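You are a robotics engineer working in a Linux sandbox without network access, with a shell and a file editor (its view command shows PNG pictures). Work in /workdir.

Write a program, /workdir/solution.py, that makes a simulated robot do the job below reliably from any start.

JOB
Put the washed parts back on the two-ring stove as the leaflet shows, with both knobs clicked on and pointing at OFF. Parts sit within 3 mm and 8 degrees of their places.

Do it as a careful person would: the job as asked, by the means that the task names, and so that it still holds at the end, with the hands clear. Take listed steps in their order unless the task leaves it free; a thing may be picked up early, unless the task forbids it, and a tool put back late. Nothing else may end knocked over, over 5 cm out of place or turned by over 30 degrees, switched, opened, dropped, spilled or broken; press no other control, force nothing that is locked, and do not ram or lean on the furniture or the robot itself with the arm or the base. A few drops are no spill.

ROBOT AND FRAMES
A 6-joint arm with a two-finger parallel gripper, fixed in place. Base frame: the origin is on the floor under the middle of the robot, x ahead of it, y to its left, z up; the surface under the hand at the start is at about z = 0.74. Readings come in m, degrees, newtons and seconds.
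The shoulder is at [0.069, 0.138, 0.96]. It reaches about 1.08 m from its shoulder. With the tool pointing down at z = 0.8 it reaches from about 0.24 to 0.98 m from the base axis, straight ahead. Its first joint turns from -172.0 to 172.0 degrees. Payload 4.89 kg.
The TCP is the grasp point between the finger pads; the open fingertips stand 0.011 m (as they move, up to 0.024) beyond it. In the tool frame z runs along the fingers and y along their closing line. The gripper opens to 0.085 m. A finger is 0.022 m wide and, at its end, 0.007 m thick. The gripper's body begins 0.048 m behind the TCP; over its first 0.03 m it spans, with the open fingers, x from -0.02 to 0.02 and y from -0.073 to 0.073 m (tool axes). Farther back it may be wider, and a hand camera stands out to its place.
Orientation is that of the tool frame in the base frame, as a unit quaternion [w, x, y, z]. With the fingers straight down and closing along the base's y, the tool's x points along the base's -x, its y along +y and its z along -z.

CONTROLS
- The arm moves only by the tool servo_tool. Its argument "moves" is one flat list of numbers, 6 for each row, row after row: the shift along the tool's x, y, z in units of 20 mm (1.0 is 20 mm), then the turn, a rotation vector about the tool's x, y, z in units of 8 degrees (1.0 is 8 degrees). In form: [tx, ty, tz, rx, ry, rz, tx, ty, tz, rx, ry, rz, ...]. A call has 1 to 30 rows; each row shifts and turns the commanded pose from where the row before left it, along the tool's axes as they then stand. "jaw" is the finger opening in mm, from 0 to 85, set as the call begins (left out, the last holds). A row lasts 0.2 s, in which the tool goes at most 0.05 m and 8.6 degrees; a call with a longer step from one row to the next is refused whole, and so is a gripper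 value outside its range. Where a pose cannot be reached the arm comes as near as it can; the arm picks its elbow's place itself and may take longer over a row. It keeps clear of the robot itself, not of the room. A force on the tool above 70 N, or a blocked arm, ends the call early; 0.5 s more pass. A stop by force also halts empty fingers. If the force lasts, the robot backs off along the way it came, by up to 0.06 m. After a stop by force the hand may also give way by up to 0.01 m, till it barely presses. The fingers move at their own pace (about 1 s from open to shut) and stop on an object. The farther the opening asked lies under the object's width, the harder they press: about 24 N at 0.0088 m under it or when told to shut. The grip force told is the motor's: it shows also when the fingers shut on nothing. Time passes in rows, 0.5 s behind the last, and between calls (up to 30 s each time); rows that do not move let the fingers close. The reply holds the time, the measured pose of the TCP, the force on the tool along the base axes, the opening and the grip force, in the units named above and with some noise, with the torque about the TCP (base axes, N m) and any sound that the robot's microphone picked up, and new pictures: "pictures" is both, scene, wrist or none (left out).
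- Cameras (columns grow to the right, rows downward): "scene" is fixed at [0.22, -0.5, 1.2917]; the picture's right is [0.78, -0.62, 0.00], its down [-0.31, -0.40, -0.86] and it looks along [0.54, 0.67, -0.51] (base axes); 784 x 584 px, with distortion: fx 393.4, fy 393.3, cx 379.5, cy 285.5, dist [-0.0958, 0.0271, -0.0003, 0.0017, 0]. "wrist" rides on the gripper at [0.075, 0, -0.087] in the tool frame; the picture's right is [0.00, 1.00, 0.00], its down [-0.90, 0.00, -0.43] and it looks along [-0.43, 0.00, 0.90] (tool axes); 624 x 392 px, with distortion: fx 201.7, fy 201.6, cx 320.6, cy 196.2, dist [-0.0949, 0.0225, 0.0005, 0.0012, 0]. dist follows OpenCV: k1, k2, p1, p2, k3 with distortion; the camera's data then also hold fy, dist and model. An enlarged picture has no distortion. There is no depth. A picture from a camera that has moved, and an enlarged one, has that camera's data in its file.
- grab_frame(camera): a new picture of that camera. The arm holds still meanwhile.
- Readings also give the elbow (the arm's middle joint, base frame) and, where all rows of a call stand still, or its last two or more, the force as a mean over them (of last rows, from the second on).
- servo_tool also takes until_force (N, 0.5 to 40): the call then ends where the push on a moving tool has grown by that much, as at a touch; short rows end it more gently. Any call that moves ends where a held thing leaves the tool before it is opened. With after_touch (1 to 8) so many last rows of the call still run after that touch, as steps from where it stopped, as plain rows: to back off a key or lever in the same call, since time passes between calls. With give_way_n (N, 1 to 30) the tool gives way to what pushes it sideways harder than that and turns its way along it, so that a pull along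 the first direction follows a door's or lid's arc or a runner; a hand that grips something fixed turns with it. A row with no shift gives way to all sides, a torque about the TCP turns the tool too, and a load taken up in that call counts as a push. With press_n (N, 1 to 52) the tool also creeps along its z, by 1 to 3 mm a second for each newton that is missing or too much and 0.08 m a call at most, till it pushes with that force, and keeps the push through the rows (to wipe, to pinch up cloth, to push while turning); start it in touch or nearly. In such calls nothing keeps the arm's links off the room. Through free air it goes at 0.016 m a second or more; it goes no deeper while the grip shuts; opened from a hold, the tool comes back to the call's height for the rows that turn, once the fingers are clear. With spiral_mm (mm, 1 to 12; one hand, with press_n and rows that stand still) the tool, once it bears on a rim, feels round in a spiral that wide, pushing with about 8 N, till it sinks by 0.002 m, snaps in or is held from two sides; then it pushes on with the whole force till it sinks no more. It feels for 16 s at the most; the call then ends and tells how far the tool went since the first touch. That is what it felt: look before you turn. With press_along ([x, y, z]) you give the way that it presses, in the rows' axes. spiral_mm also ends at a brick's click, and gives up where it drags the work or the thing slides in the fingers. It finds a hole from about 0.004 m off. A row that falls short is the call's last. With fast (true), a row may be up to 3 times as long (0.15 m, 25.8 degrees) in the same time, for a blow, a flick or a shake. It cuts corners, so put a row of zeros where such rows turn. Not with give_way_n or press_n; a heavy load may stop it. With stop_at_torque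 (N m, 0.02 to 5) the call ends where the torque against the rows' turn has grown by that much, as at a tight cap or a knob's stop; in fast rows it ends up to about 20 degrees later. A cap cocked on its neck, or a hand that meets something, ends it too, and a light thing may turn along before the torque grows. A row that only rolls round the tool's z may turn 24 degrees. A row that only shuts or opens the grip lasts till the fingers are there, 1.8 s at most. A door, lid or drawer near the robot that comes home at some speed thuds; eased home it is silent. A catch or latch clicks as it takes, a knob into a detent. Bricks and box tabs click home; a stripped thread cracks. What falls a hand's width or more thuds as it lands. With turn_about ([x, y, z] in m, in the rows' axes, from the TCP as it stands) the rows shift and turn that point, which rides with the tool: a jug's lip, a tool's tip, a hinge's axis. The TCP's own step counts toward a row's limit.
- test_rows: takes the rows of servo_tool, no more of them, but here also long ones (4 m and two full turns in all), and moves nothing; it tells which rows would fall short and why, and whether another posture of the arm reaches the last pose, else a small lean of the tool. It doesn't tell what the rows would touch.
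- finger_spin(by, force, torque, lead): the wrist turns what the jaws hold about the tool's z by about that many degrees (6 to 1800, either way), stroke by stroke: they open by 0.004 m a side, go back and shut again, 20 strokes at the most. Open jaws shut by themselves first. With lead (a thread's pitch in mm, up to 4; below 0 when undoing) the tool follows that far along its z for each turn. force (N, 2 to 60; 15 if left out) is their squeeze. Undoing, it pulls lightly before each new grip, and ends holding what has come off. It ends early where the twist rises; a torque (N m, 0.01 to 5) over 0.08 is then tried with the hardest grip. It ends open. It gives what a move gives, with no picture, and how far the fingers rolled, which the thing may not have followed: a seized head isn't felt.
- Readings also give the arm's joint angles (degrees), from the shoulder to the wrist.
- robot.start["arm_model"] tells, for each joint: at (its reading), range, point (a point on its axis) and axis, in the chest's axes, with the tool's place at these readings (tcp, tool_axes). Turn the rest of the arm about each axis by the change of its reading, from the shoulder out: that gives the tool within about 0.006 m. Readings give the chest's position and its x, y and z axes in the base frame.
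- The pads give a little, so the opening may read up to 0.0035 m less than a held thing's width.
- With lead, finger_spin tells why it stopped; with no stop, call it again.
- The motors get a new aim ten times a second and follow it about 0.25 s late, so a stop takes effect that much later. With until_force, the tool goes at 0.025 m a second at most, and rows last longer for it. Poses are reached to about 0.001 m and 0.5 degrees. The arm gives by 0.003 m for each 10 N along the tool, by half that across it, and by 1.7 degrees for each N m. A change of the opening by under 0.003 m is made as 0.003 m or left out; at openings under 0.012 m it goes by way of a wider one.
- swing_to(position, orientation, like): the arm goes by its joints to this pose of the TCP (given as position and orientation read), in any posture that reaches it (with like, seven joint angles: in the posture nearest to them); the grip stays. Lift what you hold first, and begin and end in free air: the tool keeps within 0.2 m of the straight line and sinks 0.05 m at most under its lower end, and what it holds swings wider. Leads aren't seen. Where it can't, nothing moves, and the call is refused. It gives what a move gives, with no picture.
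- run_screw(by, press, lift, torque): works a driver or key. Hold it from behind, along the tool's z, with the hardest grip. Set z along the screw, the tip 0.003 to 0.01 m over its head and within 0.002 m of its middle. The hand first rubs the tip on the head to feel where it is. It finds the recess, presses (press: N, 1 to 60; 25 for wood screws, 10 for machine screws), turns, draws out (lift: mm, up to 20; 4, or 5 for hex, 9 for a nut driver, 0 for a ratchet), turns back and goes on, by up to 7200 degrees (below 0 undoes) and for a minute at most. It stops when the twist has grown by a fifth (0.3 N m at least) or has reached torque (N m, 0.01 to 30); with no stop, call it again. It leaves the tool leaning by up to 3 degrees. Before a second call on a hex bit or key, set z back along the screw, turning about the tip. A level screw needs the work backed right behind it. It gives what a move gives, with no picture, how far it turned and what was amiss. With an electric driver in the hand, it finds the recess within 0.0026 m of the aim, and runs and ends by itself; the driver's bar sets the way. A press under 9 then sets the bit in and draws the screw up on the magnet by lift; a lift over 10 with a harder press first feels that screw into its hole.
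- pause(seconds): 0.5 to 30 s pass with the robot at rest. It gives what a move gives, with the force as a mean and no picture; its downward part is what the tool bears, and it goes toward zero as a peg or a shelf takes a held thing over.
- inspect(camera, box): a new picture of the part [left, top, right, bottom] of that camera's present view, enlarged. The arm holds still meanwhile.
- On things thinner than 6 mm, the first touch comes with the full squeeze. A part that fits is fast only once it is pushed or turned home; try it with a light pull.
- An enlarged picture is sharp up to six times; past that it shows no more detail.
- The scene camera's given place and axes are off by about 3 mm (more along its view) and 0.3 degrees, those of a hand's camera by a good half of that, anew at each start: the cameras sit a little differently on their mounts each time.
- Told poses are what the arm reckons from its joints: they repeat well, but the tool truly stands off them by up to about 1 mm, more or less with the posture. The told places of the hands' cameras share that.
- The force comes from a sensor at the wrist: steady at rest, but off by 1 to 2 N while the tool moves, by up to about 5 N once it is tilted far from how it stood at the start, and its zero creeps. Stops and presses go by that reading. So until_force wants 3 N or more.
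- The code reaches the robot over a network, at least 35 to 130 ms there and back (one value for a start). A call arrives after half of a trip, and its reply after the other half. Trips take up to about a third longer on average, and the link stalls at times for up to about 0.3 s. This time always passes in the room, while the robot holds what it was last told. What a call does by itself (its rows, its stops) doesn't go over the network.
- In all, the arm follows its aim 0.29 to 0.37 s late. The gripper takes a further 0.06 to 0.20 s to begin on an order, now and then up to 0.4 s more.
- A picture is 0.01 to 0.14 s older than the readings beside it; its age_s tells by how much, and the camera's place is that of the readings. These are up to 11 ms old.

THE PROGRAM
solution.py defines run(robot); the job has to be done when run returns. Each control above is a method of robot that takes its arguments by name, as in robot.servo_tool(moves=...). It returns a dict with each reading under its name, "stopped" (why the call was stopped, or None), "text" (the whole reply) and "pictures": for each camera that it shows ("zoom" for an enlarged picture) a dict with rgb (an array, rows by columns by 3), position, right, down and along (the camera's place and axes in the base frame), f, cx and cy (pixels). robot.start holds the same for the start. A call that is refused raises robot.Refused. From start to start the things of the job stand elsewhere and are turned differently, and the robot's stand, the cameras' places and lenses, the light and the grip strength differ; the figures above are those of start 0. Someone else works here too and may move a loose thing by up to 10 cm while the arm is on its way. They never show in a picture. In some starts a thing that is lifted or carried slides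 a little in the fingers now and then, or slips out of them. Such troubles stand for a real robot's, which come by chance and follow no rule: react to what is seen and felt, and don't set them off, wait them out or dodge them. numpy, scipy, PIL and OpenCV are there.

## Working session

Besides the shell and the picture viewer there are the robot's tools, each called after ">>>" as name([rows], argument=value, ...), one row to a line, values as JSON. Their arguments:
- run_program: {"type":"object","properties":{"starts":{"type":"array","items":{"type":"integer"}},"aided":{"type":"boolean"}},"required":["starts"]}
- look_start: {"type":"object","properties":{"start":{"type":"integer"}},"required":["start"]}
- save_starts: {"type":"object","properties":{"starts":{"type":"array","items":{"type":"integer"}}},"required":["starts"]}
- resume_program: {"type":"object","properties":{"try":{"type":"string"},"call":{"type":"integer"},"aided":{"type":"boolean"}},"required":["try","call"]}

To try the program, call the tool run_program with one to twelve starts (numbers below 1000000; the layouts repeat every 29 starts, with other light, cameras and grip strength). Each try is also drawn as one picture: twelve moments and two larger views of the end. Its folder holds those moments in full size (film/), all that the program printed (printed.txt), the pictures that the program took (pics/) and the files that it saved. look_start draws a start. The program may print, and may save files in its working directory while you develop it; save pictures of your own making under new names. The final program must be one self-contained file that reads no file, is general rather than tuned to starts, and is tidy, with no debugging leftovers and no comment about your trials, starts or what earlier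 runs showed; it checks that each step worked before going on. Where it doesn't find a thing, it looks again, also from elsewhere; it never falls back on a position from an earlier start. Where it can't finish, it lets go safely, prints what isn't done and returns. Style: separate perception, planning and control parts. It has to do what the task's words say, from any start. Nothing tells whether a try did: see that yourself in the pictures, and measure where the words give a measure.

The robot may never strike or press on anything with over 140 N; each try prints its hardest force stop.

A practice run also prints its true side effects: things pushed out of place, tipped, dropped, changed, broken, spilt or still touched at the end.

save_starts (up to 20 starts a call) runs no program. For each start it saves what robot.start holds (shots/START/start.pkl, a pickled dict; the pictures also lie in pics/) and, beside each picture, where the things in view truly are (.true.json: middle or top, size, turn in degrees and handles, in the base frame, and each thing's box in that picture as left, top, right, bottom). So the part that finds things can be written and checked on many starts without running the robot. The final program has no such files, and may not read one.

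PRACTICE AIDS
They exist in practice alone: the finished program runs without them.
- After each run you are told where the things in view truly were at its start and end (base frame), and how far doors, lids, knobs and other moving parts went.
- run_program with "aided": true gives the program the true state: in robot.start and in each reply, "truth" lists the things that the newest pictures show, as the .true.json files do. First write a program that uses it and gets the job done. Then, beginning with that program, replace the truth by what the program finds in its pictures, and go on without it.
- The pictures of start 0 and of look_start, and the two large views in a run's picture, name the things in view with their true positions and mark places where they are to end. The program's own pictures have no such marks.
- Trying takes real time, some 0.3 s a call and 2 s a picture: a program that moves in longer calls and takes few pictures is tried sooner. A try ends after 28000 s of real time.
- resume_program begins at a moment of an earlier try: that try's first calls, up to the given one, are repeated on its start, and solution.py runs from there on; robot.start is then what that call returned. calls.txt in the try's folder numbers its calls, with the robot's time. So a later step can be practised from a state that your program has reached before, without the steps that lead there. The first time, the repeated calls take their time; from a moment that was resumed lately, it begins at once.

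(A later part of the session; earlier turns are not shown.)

View /workdir/pics/m.png

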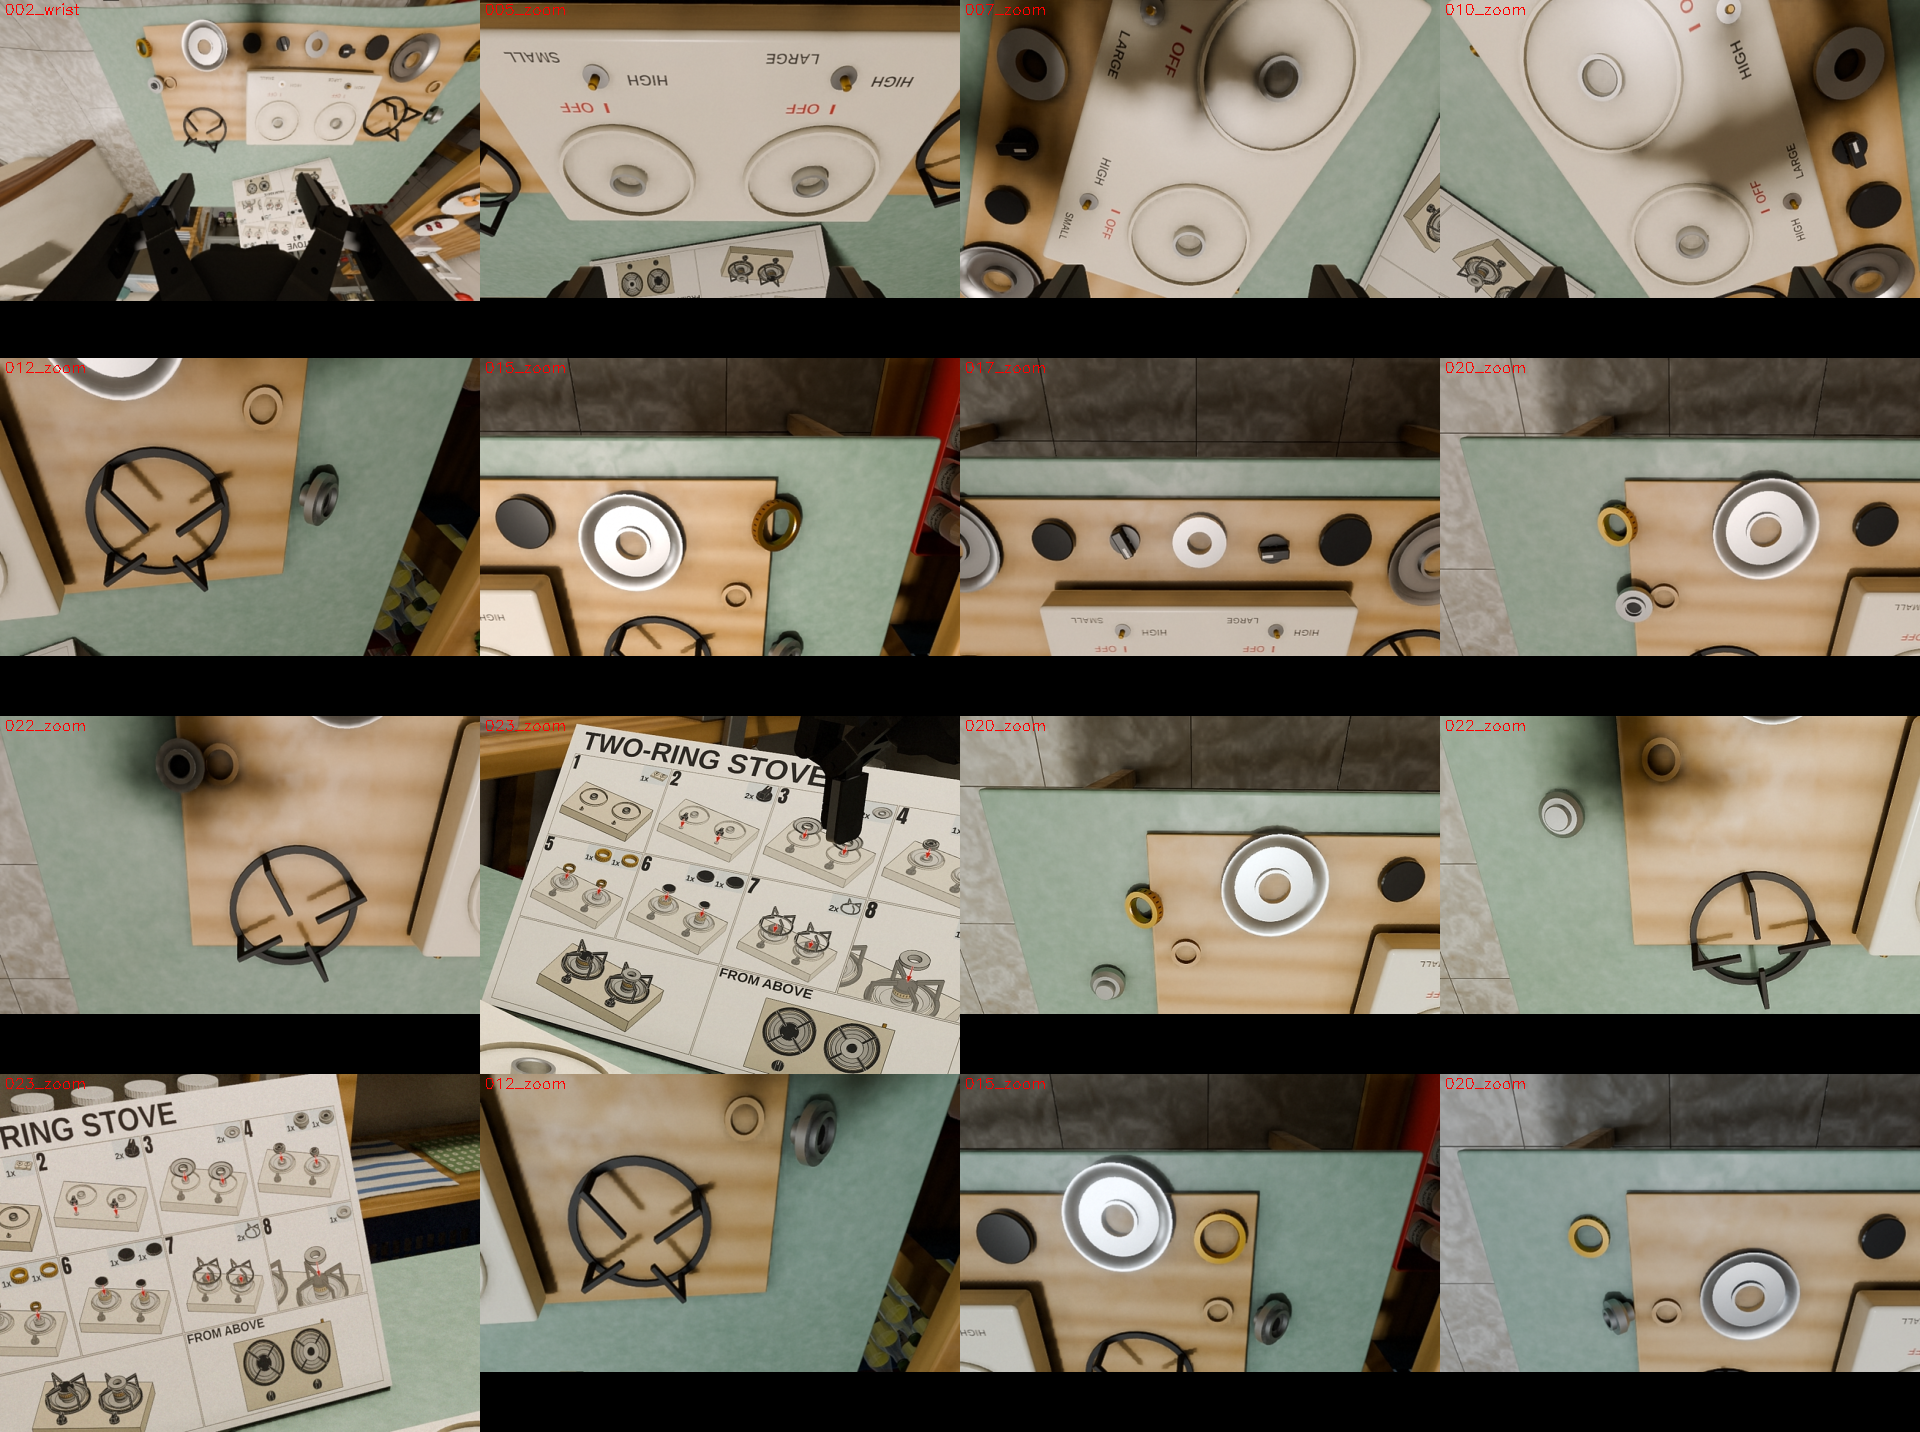

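```bash
cd /workdir && ls -la . dev && cat dev/p0_base.py && cat dev/p1_shapes.py
```

```text
.:
total 48
drwxr-xr-x  7 agent agent 4096 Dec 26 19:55 .
drwxr-xr-x 22 root  root  4096 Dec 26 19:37 ..
drwxr-xr-x  2 agent agent 4096 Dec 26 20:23 dev
drwxr-xr-x  2 agent agent 4096 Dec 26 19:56 pics
drwxr-xr-x 16 agent agent 4096 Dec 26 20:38 runs
drwxr-xr-x 42 agent agent 4096 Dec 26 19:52 shots
-rw-r--r--  1 agent agent 9050 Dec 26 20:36 solution.py
drwxr-xr-x  3 agent agent 4096 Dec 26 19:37 start0
-rw-r--r--  1 agent agent  671 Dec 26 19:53 summ.py
-rw-r--r--  1 agent agent  825 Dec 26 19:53 tab.py

dev:
total 76
drwxr-xr-x 2 agent agent  4096 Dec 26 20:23 .
drwxr-xr-x 7 agent agent  4096 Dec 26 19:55 ..
-rw-r--r-- 1 agent agent   278 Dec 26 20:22 corr16.pkl
-rw-r--r-- 1 agent agent  2971 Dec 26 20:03 lib0.py
-rw-r--r-- 1 agent agent  2763 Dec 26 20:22 m1.py
-rw-r--r-- 1 agent agent   471 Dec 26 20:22 m2.py
-rw-r--r-- 1 agent agent  2520 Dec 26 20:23 m3.py
-rw-r--r-- 1 agent agent  2885 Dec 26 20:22 meas.py
-rw-r--r-- 1 agent agent  1454 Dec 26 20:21 meas0.py
-rw-r--r-- 1 agent agent   809 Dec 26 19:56 mont.py
-rw-r--r-- 1 agent agent  2123 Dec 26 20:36 p0_base.py
-rw-r--r-- 1 agent agent 12093 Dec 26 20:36 p1_shapes.py
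-rw-r--r-- 1 agent agent  5259 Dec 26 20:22 p2_vision.py
-rw-r--r-- 1 agent agent  2937 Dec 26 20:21 p3_kin.py
-rw-r--r-- 1 agent agent   798 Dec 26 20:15 t_kin.py
-rw-r--r-- 1 agent agent  2911 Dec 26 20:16 x_arm.py
import functools
import itertools
from dataclasses import dataclass, field, replace

import cv2
import numpy as np
from scipy import ndimage
from scipy.spatial.transform import Rotation

MM = 0.001
UP = np.array([0.0, 0.0, 1.0])
TOOL_DOWN = np.diag([-1.0, 1.0, -1.0])


def unit(v):
    v = np.asarray(v, float)
    return v / np.maximum(np.linalg.norm(v, axis=-1, keepdims=True), 1e-12)


def rot(vector):
    """Rotation matrix of a rotation vector in radians."""
    return cv2.Rodrigues(np.asarray(vector, float).reshape(3))[0]


def rot_x(degrees):
    return rot([np.radians(degrees), 0, 0])


def rot_y(degrees):
    return rot([0, np.radians(degrees), 0])


def rot_z(degrees):
    return rot([0, 0, np.radians(degrees)])


def rotation_vector(R):
    return Rotation.from_matrix(R).as_rotvec()


def rot_between(a, b):
    """The smallest rotation that takes direction a to direction b."""
    axis = np.cross(a, b)
    return rot(unit(axis) * np.arctan2(np.linalg.norm(axis), np.dot(a, b)))


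def angle_between(a, b):
    return float(np.degrees(np.arccos(np.clip(np.dot(unit(a), unit(b)), -1, 1))))


def heading(v):
    return float(np.degrees(np.arctan2(v[1], v[0])))


def wrap(degrees, period=360.0):
    return (degrees + period / 2) % period - period / 2


@dataclass
class Pose:
    """A frame: its axes (columns of R) and its origin p."""
    R: np.ndarray
    p: np.ndarray

    def __matmul__(self, other):
        return Pose(self.R @ other.R, self.R @ other.p + self.p)

    def inverse(self):
        return Pose(self.R.T, -self.R.T @ self.p)

    def apply(self, points):
        return np.asarray(points, float) @ self.R.T + self.p

    def local(self, points):
        return (np.asarray(points, float) - self.p) @ self.R

    def shifted(self, shift):
        return Pose(self.R, self.p + shift)

    def raised(self, height):
        return self.shifted(UP * height)

    @property
    def axis(self):
        return self.R[:, 2]

    @property
    def tilt(self):
        return angle_between(self.axis, UP)


def at(x, y, z, yaw=0.0):
    return Pose(rot_z(yaw), np.array([x, y, z], float))


class Turned:
    """A solid of revolution about an upright axis, from its (radius, height) outline in mm."""
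    CELL = 0.25

    def __init__(self, outline, centre=(0.0, 0.0)):
        self.outline = np.array(outline, float)
        self.centre = np.array([*centre, 0.0]) * MM
        self.floor = self.outline[:, 1].min() - 1
        cells = np.round((self.outline - [0, self.floor]) / self.CELL).astype(np.int32)
        solid = np.zeros((cells[:, 1].max() + 4, cells[:, 0].max() + 4), np.uint8)
        cv2.fillPoly(solid, [cells], 1)
        self.core = cv2.erode(solid, np.ones((3, 3), np.uint8)).astype(bool)
        span = 2 * self.outline[:, 0].max() + np.ptp(self.outline[:, 1])
        self.steps = np.geomspace(0.7, 0.8 * span, 22) * MM

    def hides(self, points, rays):
        q = ((points - self.centre)[:, None] + rays[:, None] * self.steps[:, None]) / (MM * self.CELL)
        col = np.minimum(np.hypot(q[..., 0], q[..., 1]) + 0.5, self.core.shape[1] - 1).astype(int)
        row = np.clip(q[..., 2] - self.floor / self.CELL + 0.5, 0, self.core.shape[0] - 1).astype(int)
        return self.core[row, col].any(axis=1)

    def surface(self, spacing):
        """Points all over the solid's skin."""
        rings = []
        for a, b in zip(self.outline, np.roll(self.outline, -1, axis=0)):
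            for r, z in np.linspace(a, b, int(np.linalg.norm(b - a) / spacing) + 1, endpoint=False):
                rings.append(circle(r, z, count=int(2 * np.pi * r / spacing) + 1)[0])
        return np.vstack(rings) + self.centre


class Block:
    """A box given by its spans in mm, turned about z."""

    def __init__(self, xs, ys, zs, yaw=0.0):
        self.low, self.high = np.array([xs, ys, zs], float).T * MM
        self.R = rot_z(yaw)

    def hides(self, points, rays):
        start, way = points @ self.R, rays @ self.R
        way = np.where(np.abs(way) < 1e-9, 1e-9, way)
        a, b = (self.low + 0.15 * MM - start) / way, (self.high - 0.15 * MM - start) / way
        enter, leave = np.minimum(a, b).max(axis=1), np.maximum(a, b).min(axis=1)
        return leave > np.maximum(enter, 0)

    def surface(self, spacing):
        axes = [np.linspace(a, b, int((b - a) / MM / spacing) + 2) for a, b in zip(self.low, self.high)]
        grid = np.stack(np.meshgrid(*axes), axis=-1).reshape(-1, 3)
        return grid[((grid == self.low) | (grid == self.high)).any(axis=1)] @ self.R.T


def circle(radius, z, centre=(0.0, 0.0), count=None):
    """An edge as (points, tangents, length per point); sizes are in mm."""
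    count = count or int(np.clip(2 * np.pi * radius / 2.5, 20, 90))
    a = np.arange(count) * 2 * np.pi / count
    points = np.column_stack([centre[0] + radius * np.cos(a), centre[1] + radius * np.sin(a), np.full(count, z)])
    tangents = np.column_stack([-np.sin(a), np.cos(a), np.zeros(count)])
    return points * MM, tangents, np.full(count, 2 * np.pi * radius / count * MM)


def segment(a, b, yaw=0.0, spacing=2.5):
    a, b = np.array(a, float) @ rot_z(yaw).T, np.array(b, float) @ rot_z(yaw).T
    length = np.linalg.norm(b - a)
    count = max(2, int(length / spacing))
    points = a + np.outer((np.arange(count) + 0.5) / count, b - a)
    return points * MM, np.tile(unit(b - a), (count, 1)), np.full(count, length / count * MM)


def rectangle(xs, ys, z, yaw=0.0, spacing=2.5):
    corners = [(xs[0], ys[0], z), (xs[1], ys[0], z), (xs[1], ys[1], z), (xs[0], ys[1], z)]
    return [segment(a, b, yaw, spacing) for a, b in zip(corners, corners[1:] + corners[:1])]


class Shape:
    """The solids of a thing and the edges that it shows in a picture."""

    def __init__(self, solids, edges=(), spacing=3.0):
        self.solids = solids
        if edges:
            self.points, self.tangents, self.lengths = (np.concatenate(column) for column in zip(*edges))
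        self.skin = np.vstack([solid.surface(spacing) for solid in solids])
        self.radius = np.hypot(*self.skin[:, :2].T).max()
        self.height = self.skin[:, 2].max()
        self.middle = UP * (self.height + self.skin[:, 2].min()) / 2

    def hides(self, points, eye):
        """Which of these points the shape hides from the eye, all in its own frame."""
        rays = unit(eye - points)
        return np.any([solid.hides(points, rays) for solid in self.solids], axis=0)


def turned_shape(outline, corners):
    return Shape([Turned(outline)], [circle(r, z) for r, z in corners])


def burner_shape(radius):
    collar, bore = radius - 7.9, radius - 12
    outline = [(0, 0), (11, 0), (12, 1), (12, 11), (17, 11), (radius, 16), (radius, 26), (collar, 26),
               (collar, 32), (bore, 32), (bore, 26), (0, 26)]
    return turned_shape(outline, outline[1:2] + outline[3:11] + [(9, 26.3)])


def flame_ring_shape(radius):
    bore = radius - 7.25
    outline = [(bore + 1.1, 0), (radius, 0), (radius, 13), (bore + 1.1, 13), (bore, 11.6), (bore, 1.4)]
    return turned_shape(outline, outline)


def cover_shape(radius):
    spigot = radius - 8.9
    outline = [(0, 0), (spigot - 1, 0), (spigot, 1), (spigot, 6), (radius, 6), (radius, 11.5), (radius - 1.4, 13), (0, 13)]
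    return turned_shape(outline, outline[1:2] + outline[3:7])


def trivet_shape():
    outline = [(14, 0), (18.2, 0), (19.3, 1), (19.3, 6), (30, 6), (30, 14), (14, 14)]
    return turned_shape(outline, outline[:2] + outline[3:])


def drip_pan_shape():
    outline = [(18.6, 0), (46, 0), (58, 12), (43, 3), (21, 3), (21, 11), (17.6, 11), (17.6, 1)]
    return turned_shape(outline, outline[:7])


def knob_shape():
    """The white mark, and so the pointer, lies along +x."""
    solids = [Turned([(0, 0), (17, 0), (17, 7), (0, 7)]), Block((-16, 16), (-6, 6), (7, 21)),
              Block((-15, 15), (-5, 5), (21, 23))]
    edges = [circle(17, 7), circle(17, 0), circle(3.8, 0)] + rectangle((3.2, 15), (-1.6, 1.6), 23, spacing=1.5)
    edges += rectangle((-15.5, 15.5), (-5.5, 5.5), 22.4) + rectangle((-16, 16), (-6, 6), 7)
    edges += [segment((x, y, 7), (x, y, 21)) for x in (-16, 16) for y in (-6, 6)]
    return Shape(solids, edges)


def pan_support_shape():
    """The four arms lie along x and y."""
    outline = [(66, 0), (74, 0), (74, 5.8), (66, 5.8)]
    solids, edges = [Turned(outline)], [circle(r, z) for r, z in outline]
    for yaw in (0, 90, 180, 270):
        solids += [Block((20.2, 73.5), (-2.9, 2.9), (50.8, 58.8), yaw), Block((67, 73.5), (-2.9, 2.9), (5, 51), yaw)]
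        for y in (-2.9, 2.9):
            corners = [(67, y, 6), (67, y, 50.8), (20.2, y, 50.8), (20.2, y, 58.8), (73.5, y, 58.8), (73.5, y, 6)]
            edges += [segment(a, b, yaw, 5) for a, b in zip(corners, corners[1:])]
        edges += [segment((x, -2.9, 58.8), (x, 2.9, 58.8), yaw) for x in (20.2, 73.5)]
    return Shape(solids, edges)


# The stove's frame has its origin in the middle of the top, x towards the back and y to the left.
WELL_X, SPINDLE_X, RING_Y = 28.0, -80.0, 88.0
BOARD_UNDER_STOVE = at(-0.045, 0, -0.055)
BOARD_THICKNESS = 0.012


def stove_shape():
    solids = [Block((-110, 110), (-180, 180), (-47, -3.5)), Block((-106, 106), (-176, 176), (-4, 0))]
    edges = rectangle((-110, 110), (-180, 180), -3.5, spacing=8)
    rim = [(59.7, 0), (59.7, 6), (63.2, 6), (65.1, 3), (65.1, 0)]
    socket = [(12.7, 0), (12.7, 10.8), (13.9, 12), (17, 12), (17, 0)]
    spindle = [(0, 0), (9, 0), (9, 2.2), (3, 2.2), (3, 13), (2, 14.2), (0, 14.2)]
    for y in (RING_Y, -RING_Y):
        solids += [Turned(rim, (WELL_X, y)), Turned(socket, (WELL_X, y)), Turned(spindle, (SPINDLE_X, y))]
        edges += [circle(r, z, (WELL_X, y)) for r, z in rim[:2] + rim[4:] + socket[:1] + socket[2:]]
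        edges += [circle(r, z, (SPINDLE_X, y)) for r, z in (spindle[2], spindle[5])]
    return Shape(solids, edges)


def board_shape():
    """The board that the stove stands on, with its two burner holders; the origin is on its top."""
    holder = [(13, 0), (13, 8), (17, 8), (17, 0)]
    solids, edges = [Block((-170, 170), (-440, 440), (-12, 0))], rectangle((-170, 170), (-440, 440), -1, spacing=8)
    for y in (400, -400):
        solids.append(Turned(holder, (-30, y)))
        edges += [circle(r, z, (-30, y)) for r, z in holder]
    return Shape(solids, edges)


def finger_reach(opening):
    """How far the fingertips stand beyond the TCP at this opening; both in mm."""
    return np.sqrt(57.15 ** 2 - (opening / 2 - 5.5) ** 2) - 32.5


@functools.lru_cache(maxsize=None)
def fingers_shape(opening):
    """Pads, links and palm in the tool frame, at an opening in whole mm."""
    tip, half = finger_reach(opening), opening / 2
    solids = [Block((-20, 20), (-30, 30), (-78, -48))]
    for side in (1, -1):
        for width, inner, outer, top, end in ((11, half, half + 7.5, tip - 38, tip),
                                              (11, half + 7, half + 15, tip - 40, tip - 6),
                                              (14, half, half + 24, tip - 45, tip - 32),
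                                              (20, min(half + 4, 28), half + 36, -50, tip - 40),
                                              (20, 28, 60 + opening / 6, -78, -46)):
            solids.append(Block((-width, width), sorted((side * inner, side * outer)), (top, end)))
    return Shape(solids, spacing=4.0)


STOVE, BOARD = stove_shape(), board_shape()
HAND_BODY = Shape([Turned([(0, -200), (42, -200), (42, -82), (0, -82)]), Block((35, 98), (-22, 22), (-125, -74)),
                   Block((-58, -35), (-12, 12), (-130, -72))], spacing=8.0)


@dataclass(frozen=True)
class Grip:
    """Where the pads take a part: its width there, and the upright line that they touch (mm, in the part's frame)."""
    width: float
    low: float
    high: float
    off_centre: float = 0.0


@dataclass(eq=False)
class Kind:
    name: str
    shape: Shape
    grip: Grip
    fit_depth: float            # how far it sinks into or over its seat, in m
    finish: str
    period: float = 0.0         # it looks the same after this turn about its axis; 0 if it is round
    count: int = 1
    rest_tilts: tuple = (0,)    # the tilts at which it can lie on a flat top


KNOB = Kind("knob", knob_shape(), Grip(12, 9, 21), 0.012, "black", period=360, count=2, rest_tilts=(0, 180))
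PAN = Kind("drip pan", drip_pan_shape(), Grip(42, 4, 11), 0.012, "steel", count=2)
LARGE_BURNER = Kind("large burner", burner_shape(28), Grip(56, 16, 26), 0.011, "steel", rest_tilts=(0, 43, 90, 180))
SMALL_BURNER = Kind("small burner", burner_shape(22), Grip(44, 16, 26), 0.011, "steel", rest_tilts=(0, 56, 90, 180))
LARGE_RING = Kind("large flame ring", flame_ring_shape(28), Grip(56, 0, 13), 0.006, "brass", rest_tilts=(0, 90))
SMALL_RING = Kind("small flame ring", flame_ring_shape(22), Grip(44, 0, 13), 0.006, "brass", rest_tilts=(0, 90))
LARGE_COVER = Kind("large cover", cover_shape(29), Grip(58, 6, 11.5), 0.006, "black", rest_tilts=(0, 90, 180))
SMALL_COVER = Kind("small cover", cover_shape(23), Grip(46, 6, 11.5), 0.006, "black", rest_tilts=(0, 90, 180))
SUPPORT = Kind("pan support", pan_support_shape(), Grip(6, 51, 59, 34), 0.006, "black", period=90, count=2)
TRIVET = Kind("trivet", trivet_shape(), Grip(60, 6, 14), 0.006, "steel", rest_tilts=(0, 90, 180))
KINDS = (KNOB, PAN, LARGE_BURNER, SMALL_BURNER, LARGE_RING, SMALL_RING, LARGE_COVER, SMALL_COVER, SUPPORT, TRIVET)


@dataclass(eq=False)
class Seat:
    kind: Kind
    side: str
    pose: Pose                  # in the stove's frame

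    @property
    def name(self):
        return f"{self.side} {self.kind.name}"


def leaflet_steps():
    """The seats in the leaflet's order. The knobs point back, at OFF; the supports' arms run diagonally."""
    steps = (((KNOB, KNOB), SPINDLE_X, 2.3, 0), ((PAN, PAN), WELL_X, 0, 0),
             ((LARGE_BURNER, SMALL_BURNER), WELL_X, 1, 0), ((LARGE_RING, SMALL_RING), WELL_X, 27, 0),
             ((LARGE_COVER, SMALL_COVER), WELL_X, 34, 0), ((SUPPORT, SUPPORT), WELL_X, 0, 45),
             ((None, TRIVET), WELL_X, 53, 0))
    return [Seat(kind, side, at(x * MM, y * MM, z * MM, yaw)) for kinds, x, z, yaw in steps
            for kind, side, y in zip(kinds, ("left", "right"), (RING_Y, -RING_Y)) if kind]
```

```bash
cd /workdir && cat dev/p2_vision.py && cat dev/p3_kin.py && cat dev/x_arm.py
```

```text
class View:
    """One picture with its camera, and the sharp edges found in it."""

    def __init__(self, picture, correction=None):
        self.rgb = np.asarray(picture["rgb"])
        axes = np.column_stack([picture["right"], picture["down"], picture["along"]])
        self.told = Pose(Rotation.from_matrix(axes).as_matrix(), np.array(picture["position"], float))
        self.camera = self.told if correction is None else self.told @ correction
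        self.focal = np.array([picture["f"], picture.get("fy", picture["f"])], float)
        self.centre = np.array([picture["cx"], picture["cy"]], float)
        self.distortion = picture.get("dist")
        self.in_the_way = []
        self.edges = self._find_edges()
        self._spread = {}

    def _find_edges(self):
        """Per pixel: the strength w (0 to 1) of a thin edge, and w times cos and sin of its doubled direction."""
        image = np.sqrt(self.rgb.astype(np.float32) + 50)

        def tensor(sigma):
            smooth = cv2.GaussianBlur(image, (0, 0), sigma)
            gx, gy = cv2.Sobel(smooth, cv2.CV_32F, 1, 0) / 8, cv2.Sobel(smooth, cv2.CV_32F, 0, 1) / 8
            return (gx * gx).sum(axis=2), (gx * gy).sum(axis=2), (gy * gy).sum(axis=2)

        xx, xy, yy = tensor(0.9)
        wide = tensor(2.5)
        slope = np.sqrt(xx + yy)
        sharp = np.maximum(slope - 0.9 * np.sqrt(wide[0] + wide[2]), 0)
        angle = 0.5 * np.arctan2(2 * xy, xx - yy)
        v, u = np.indices(slope.shape, np.float32)
        du, dv = np.cos(angle), np.sin(angle)
        ridge = slope >= np.maximum(cv2.remap(slope, u + du, v + dv, cv2.INTER_LINEAR),
                                    cv2.remap(slope, u - du, v - dv, cv2.INTER_LINEAR))
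        grain = cv2.medianBlur(np.clip(sharp * 2000, 0, 255).astype(np.uint8), 21) / np.float32(2000)
        limit = np.clip(6 * grain, 0.045, 0.15)
        w = ridge * sharp ** 3 / (sharp ** 3 + limit ** 3)
        return np.dstack([w, w * np.cos(2 * angle), w * np.sin(2 * angle)]).astype(np.float32)

    def project(self, points):
        q = self.camera.local(points)
        uv = q[..., :2] / np.maximum(q[..., 2:], 1e-3)
        if self.distortion is not None:
            k1, k2, p1, p2 = self.distortion[:4]
            u, v = uv[..., 0], uv[..., 1]
            r2 = u * u + v * v
            uv = uv * (1 + k1 * r2 + k2 * r2 * r2)[..., None] + np.stack(
                [2 * p1 * u * v + p2 * (r2 + 2 * u * u), p1 * (r2 + 2 * v * v) + 2 * p2 * u * v], axis=-1)
        return uv * self.focal + self.centre

    def shows(self, points, margin=2):
        """Which points lie in the picture with nothing known in front of them."""
        points = np.atleast_2d(points)
        uv = self.project(points)
        seen = ((uv >= margin) & (uv < np.array(self.rgb.shape[1::-1]) - margin)).all(axis=1)
        for shape, pose in self.in_the_way:
            seen &= ~shape.hides(pose.local(points), pose.local(self.camera.p))
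        return seen

    def pixel_size(self, point):
        return float(self.camera.local(point)[2] / self.focal[0])

    def colours(self, points):
        uv = np.clip(np.round(self.project(points)).astype(int), 0, np.array(self.rgb.shape[1::-1]) - 1)
        return self.rgb[uv[:, 1], uv[:, 0]].astype(float)

    def across(self, points, tangents):
        """Each edge point's pixel, the edge's normal there, the way in space that this stands for, and px per m."""
        uv = self.project(points)
        run = unit(self.project(points + tangents * MM) - uv)
        normal = np.column_stack([-run[:, 1], run[:, 0]])
        way = unit(np.cross(points - self.camera.p, tangents))
        scale = ((self.project(points + way * MM) - uv) * normal).sum(axis=1) / MM
        return uv, normal, way * np.sign(scale)[:, None], np.maximum(np.abs(scale), 1e-6)

    def profiles(self, uv, normal, offsets):
        """The strength of parallel edges at these offsets across each edge point."""
        spots = (uv[:, None] + normal[:, None] * offsets[:, None]).astype(np.float32)
        w, c, s = np.moveaxis(cv2.remap(self.edges, spots[..., 0], spots[..., 1], cv2.INTER_LINEAR), -1, 0)
        doubled = 2 * np.arctan2(normal[:, 1], normal[:, 0])[:, None]
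        agreement = np.maximum(c * np.cos(doubled) + s * np.sin(doubled), 0) / (w + 1e-6)
        return w * agreement ** 6


def visible_edges(shape, pose, view):
    """Indices of the shape's edge points that the view should show."""
    index = np.flatnonzero(view.shows(pose.apply(shape.points)))
    return index[~shape.hides(shape.points[index], pose.local(view.camera.p))]


def pull_of_edges(shape, pose, view, index, tolerance):
    """For the given edge points: where they are, which way and how far the picture pulls them, and how surely."""
    points = pose.apply(shape.points[index])
    uv, normal, way, scale = view.across(points, shape.tangents[index] @ pose.R.T)
    sigma = np.maximum(tolerance * scale, 1.0)[:, None]
    reach = int(np.ceil(2.5 * np.median(sigma)))
    offsets = np.arange(-reach, reach + 1.0)
    weights = view.profiles(uv, normal, offsets) * np.exp(-0.5 * (offsets / sigma) ** 2)
    total = weights.sum(axis=1)
    return points, way, (weights @ offsets) / (total + 1e-9) / scale, total / (total + 0.3), scale


class Kinematics:
    """The arm's joints, in the elbow-up posture that it starts in."""

    def __init__(self, start):
        model = start["arm_model"]
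        chest = Pose(np.array(start["chest axes"], float).T, np.array(start["chest position"], float))
        used = [0, 1, 3, 4, 5, 6]
        points = chest.apply(np.array(model["point"])[used])
        side = chest.R @ np.array(model["axis"][1])
        along_tool = chest.R @ np.array(model["axis"][6])
        flat = points - np.outer((points - points[0]) @ side, side)
        self.base = points[0]
        self.upper = np.linalg.norm(flat[2] - flat[1])
        self.fore = np.linalg.norm(flat[3] - flat[2])
        self.offset = (points[4] - points[0]) @ side
        self.link = abs((points[5] - points[4]) @ (chest.R @ np.array(model["axis"][5])))
        self.hand = (chest.apply(model["tcp"]) - points[4]) @ along_tool
        self.roll_limit = min(abs(a) for a in model["range"][6])

    def solve(self, pose):
        """(base turn, stretch, elevation, wrist pitch, wrist swing, roll) for a tool pose."""
        z = pose.axis
        wrist = pose.p - self.hand * z - self.base
        turn = np.arctan2(wrist[1], wrist[0]) - np.arcsin(min(1.0, self.offset / np.hypot(*wrist[:2])))
        out = np.array([np.cos(turn), np.sin(turn), 0.0])
        side = np.cross(UP, out)
        link = unit(np.cross(z, side))
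        end = wrist - self.link * link
        reach, height = end @ out, end[2]
        roll = np.arctan2(np.cross(-link, pose.R[:, 0]) @ z, -link @ pose.R[:, 0])
        return np.array([turn, np.hypot(reach, height), np.arctan2(height, reach),
                         np.arctan2(link[2], link @ out), np.arcsin(np.clip(z @ side, -1, 1)), roll])

    def pose(self, state):
        """The inverse of solve."""
        turn, stretch, elevation, pitch, swing, roll = state
        R = rot([0, 0, turn]) @ rot([0, -pitch, 0])
        arm = np.array([stretch * np.cos(elevation), self.offset, stretch * np.sin(elevation)])
        wrist = self.base + rot([0, 0, turn]) @ arm + self.link * R[:, 0]
        R = R @ rot([swing, 0, 0]) @ TOOL_DOWN @ rot([0, 0, roll])
        return Pose(R, wrist + self.hand * R[:, 2])

    def spare(self, pose):
        """How much reach is left at this pose, in m; negative where the arm can't or shouldn't go."""
        _, stretch, _, _, swing, roll = self.solve(pose)
        if abs(np.degrees(roll)) > self.roll_limit - 6 or abs(np.degrees(swing)) > 68 or stretch < 0.22:
            return -1.0
        return self.upper + self.fore - 0.008 - stretch

    def path(self, start, goal):
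        """A function of 0..1 that leads from one pose to another within the joints' limits."""
        a, b = self.solve(start), self.solve(goal)

        def between(t):
            pose = self.pose(a + (b - a) * t)
            pose.p[2] = start.p[2] + (goal.p[2] - start.p[2]) * t
            return pose
        return between

def pose_of(reading):
    w, x, y, z = reading["orientation"]
    return Pose(Rotation.from_quat([x, y, z, w]).as_matrix(), np.array(reading["position"], float))
def pose_of_picture(p):
    return Pose(np.column_stack([p['right'],p['down'],p['along']]),np.array(p['position'],float))
def straight(a,b):
    turn=rotation_vector(a.R.T@b.R)
    return lambda t: Pose(a.R@rot(turn*t),a.p+(b.p-a.p)*t)
class Arm:
    def __init__(s,robot):
        s.robot=robot; s.reading=robot.start; s.kin=Kinematics(robot.start)
        s.mount=s.pose.inverse()@pose_of_picture(robot.start['pictures']['wrist'])
        s.lens=robot.start['pictures']['wrist']
    @property
    def pose(s): return pose_of(s.reading)
    def rows(s,path,step,turn=7.5,ease=True):
        ts=np.linspace(0,1,41); P=[path(t) for t in ts]
        cost=np.r_[0,np.cumsum([max(np.linalg.norm(b.p-a.p)/step,np.degrees(np.linalg.norm(rotation_vector(a.R.T@b.R)))/turn,1e-9) for a,b in zip(P,P[1:])])]
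        n=int(np.ceil(cost[-1]))+(2 if ease and cost[-1]>0.3 else 0)
        n=max(n,1)
        v=np.minimum(np.minimum(np.arange(1,n+1),np.arange(n,0,-1))/3,1) if ease else np.ones(n)
        P=[s.pose]+[path(t) for t in np.interp(np.cumsum(v)/v.sum()*cost[-1],cost,ts)]
        return [np.r_[a.local(b.p)/0.02,np.degrees(rotation_vector(a.R.T@b.R))/8] for a,b in zip(P,P[1:])]
    def send(s,rows,**k):
        for i in range(0,len(rows),30):
            s.reading=s.robot.servo_tool(moves=[float(x) for r in rows[i:i+30] for x in r],**k)
            if s.reading['stopped']: print('   STOP',s.reading['stopped'][:110]); return False
            if 'sound' in s.reading['text'] or 'hear' in s.reading['text']: print('   SOUND',[l for l in s.reading['text'].split('\n') if 'sound' in l or 'hear' in l])
        return True
    def travel(s,goal,**k): return s.send(s.rows(s.kin.path(s.pose,goal),0.045)+[np.zeros(6)],**k)
    def line(s,goal,step=0.03,**k): return s.send(s.rows(straight(s.pose,goal),step)+[np.zeros(6)],**k)
    def jaw(s,w): return s.send([np.zeros(6)],jaw=w)
    def err(s,goal): return np.round((s.pose.p-goal.p)*1000,2), np.round(np.degrees(rotation_vector(s.pose.R@goal.R.T)),2)
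    def zoom(s,X,size):
        c=(s.pose@s.mount).local(X); L=s.lens; u=c[:2]/c[2]; u=u*(1+L['dist'][0]*(u@u)+L['dist'][1]*(u@u)**2)*L['f']+[L['cx'],L['cy']]
        h=max(33,size/2/c[2]*L['f']); H,W=L['rgb'].shape[:2]
        box=np.clip([u[0]-h*W/H,u[1]-h,u[0]+h*W/H,u[1]+h],0,[W,H,W,H])
        return s.robot.inspect(camera='wrist',box=[int(b) for b in box])['pictures']['zoom']
    def view_pose(s,X,d,yaw,pitch):
        for extra in range(0,50,5):
            az=heading(X-s.kin.base)
            R=rot_z(az)@rot_y(-extra)@rot_z(yaw-az)@rot_y(-pitch)@TOOL_DOWN
            P=Pose(R,X-d*(R@unit([-0.35,0,0.937]))-R@s.mount.p)
            if s.kin.spare(P)>0.01: return P
def tip(w): return 0.011+(np.sqrt(57.15**2-(w*500-5.5)**2)-43.5)/1000
```

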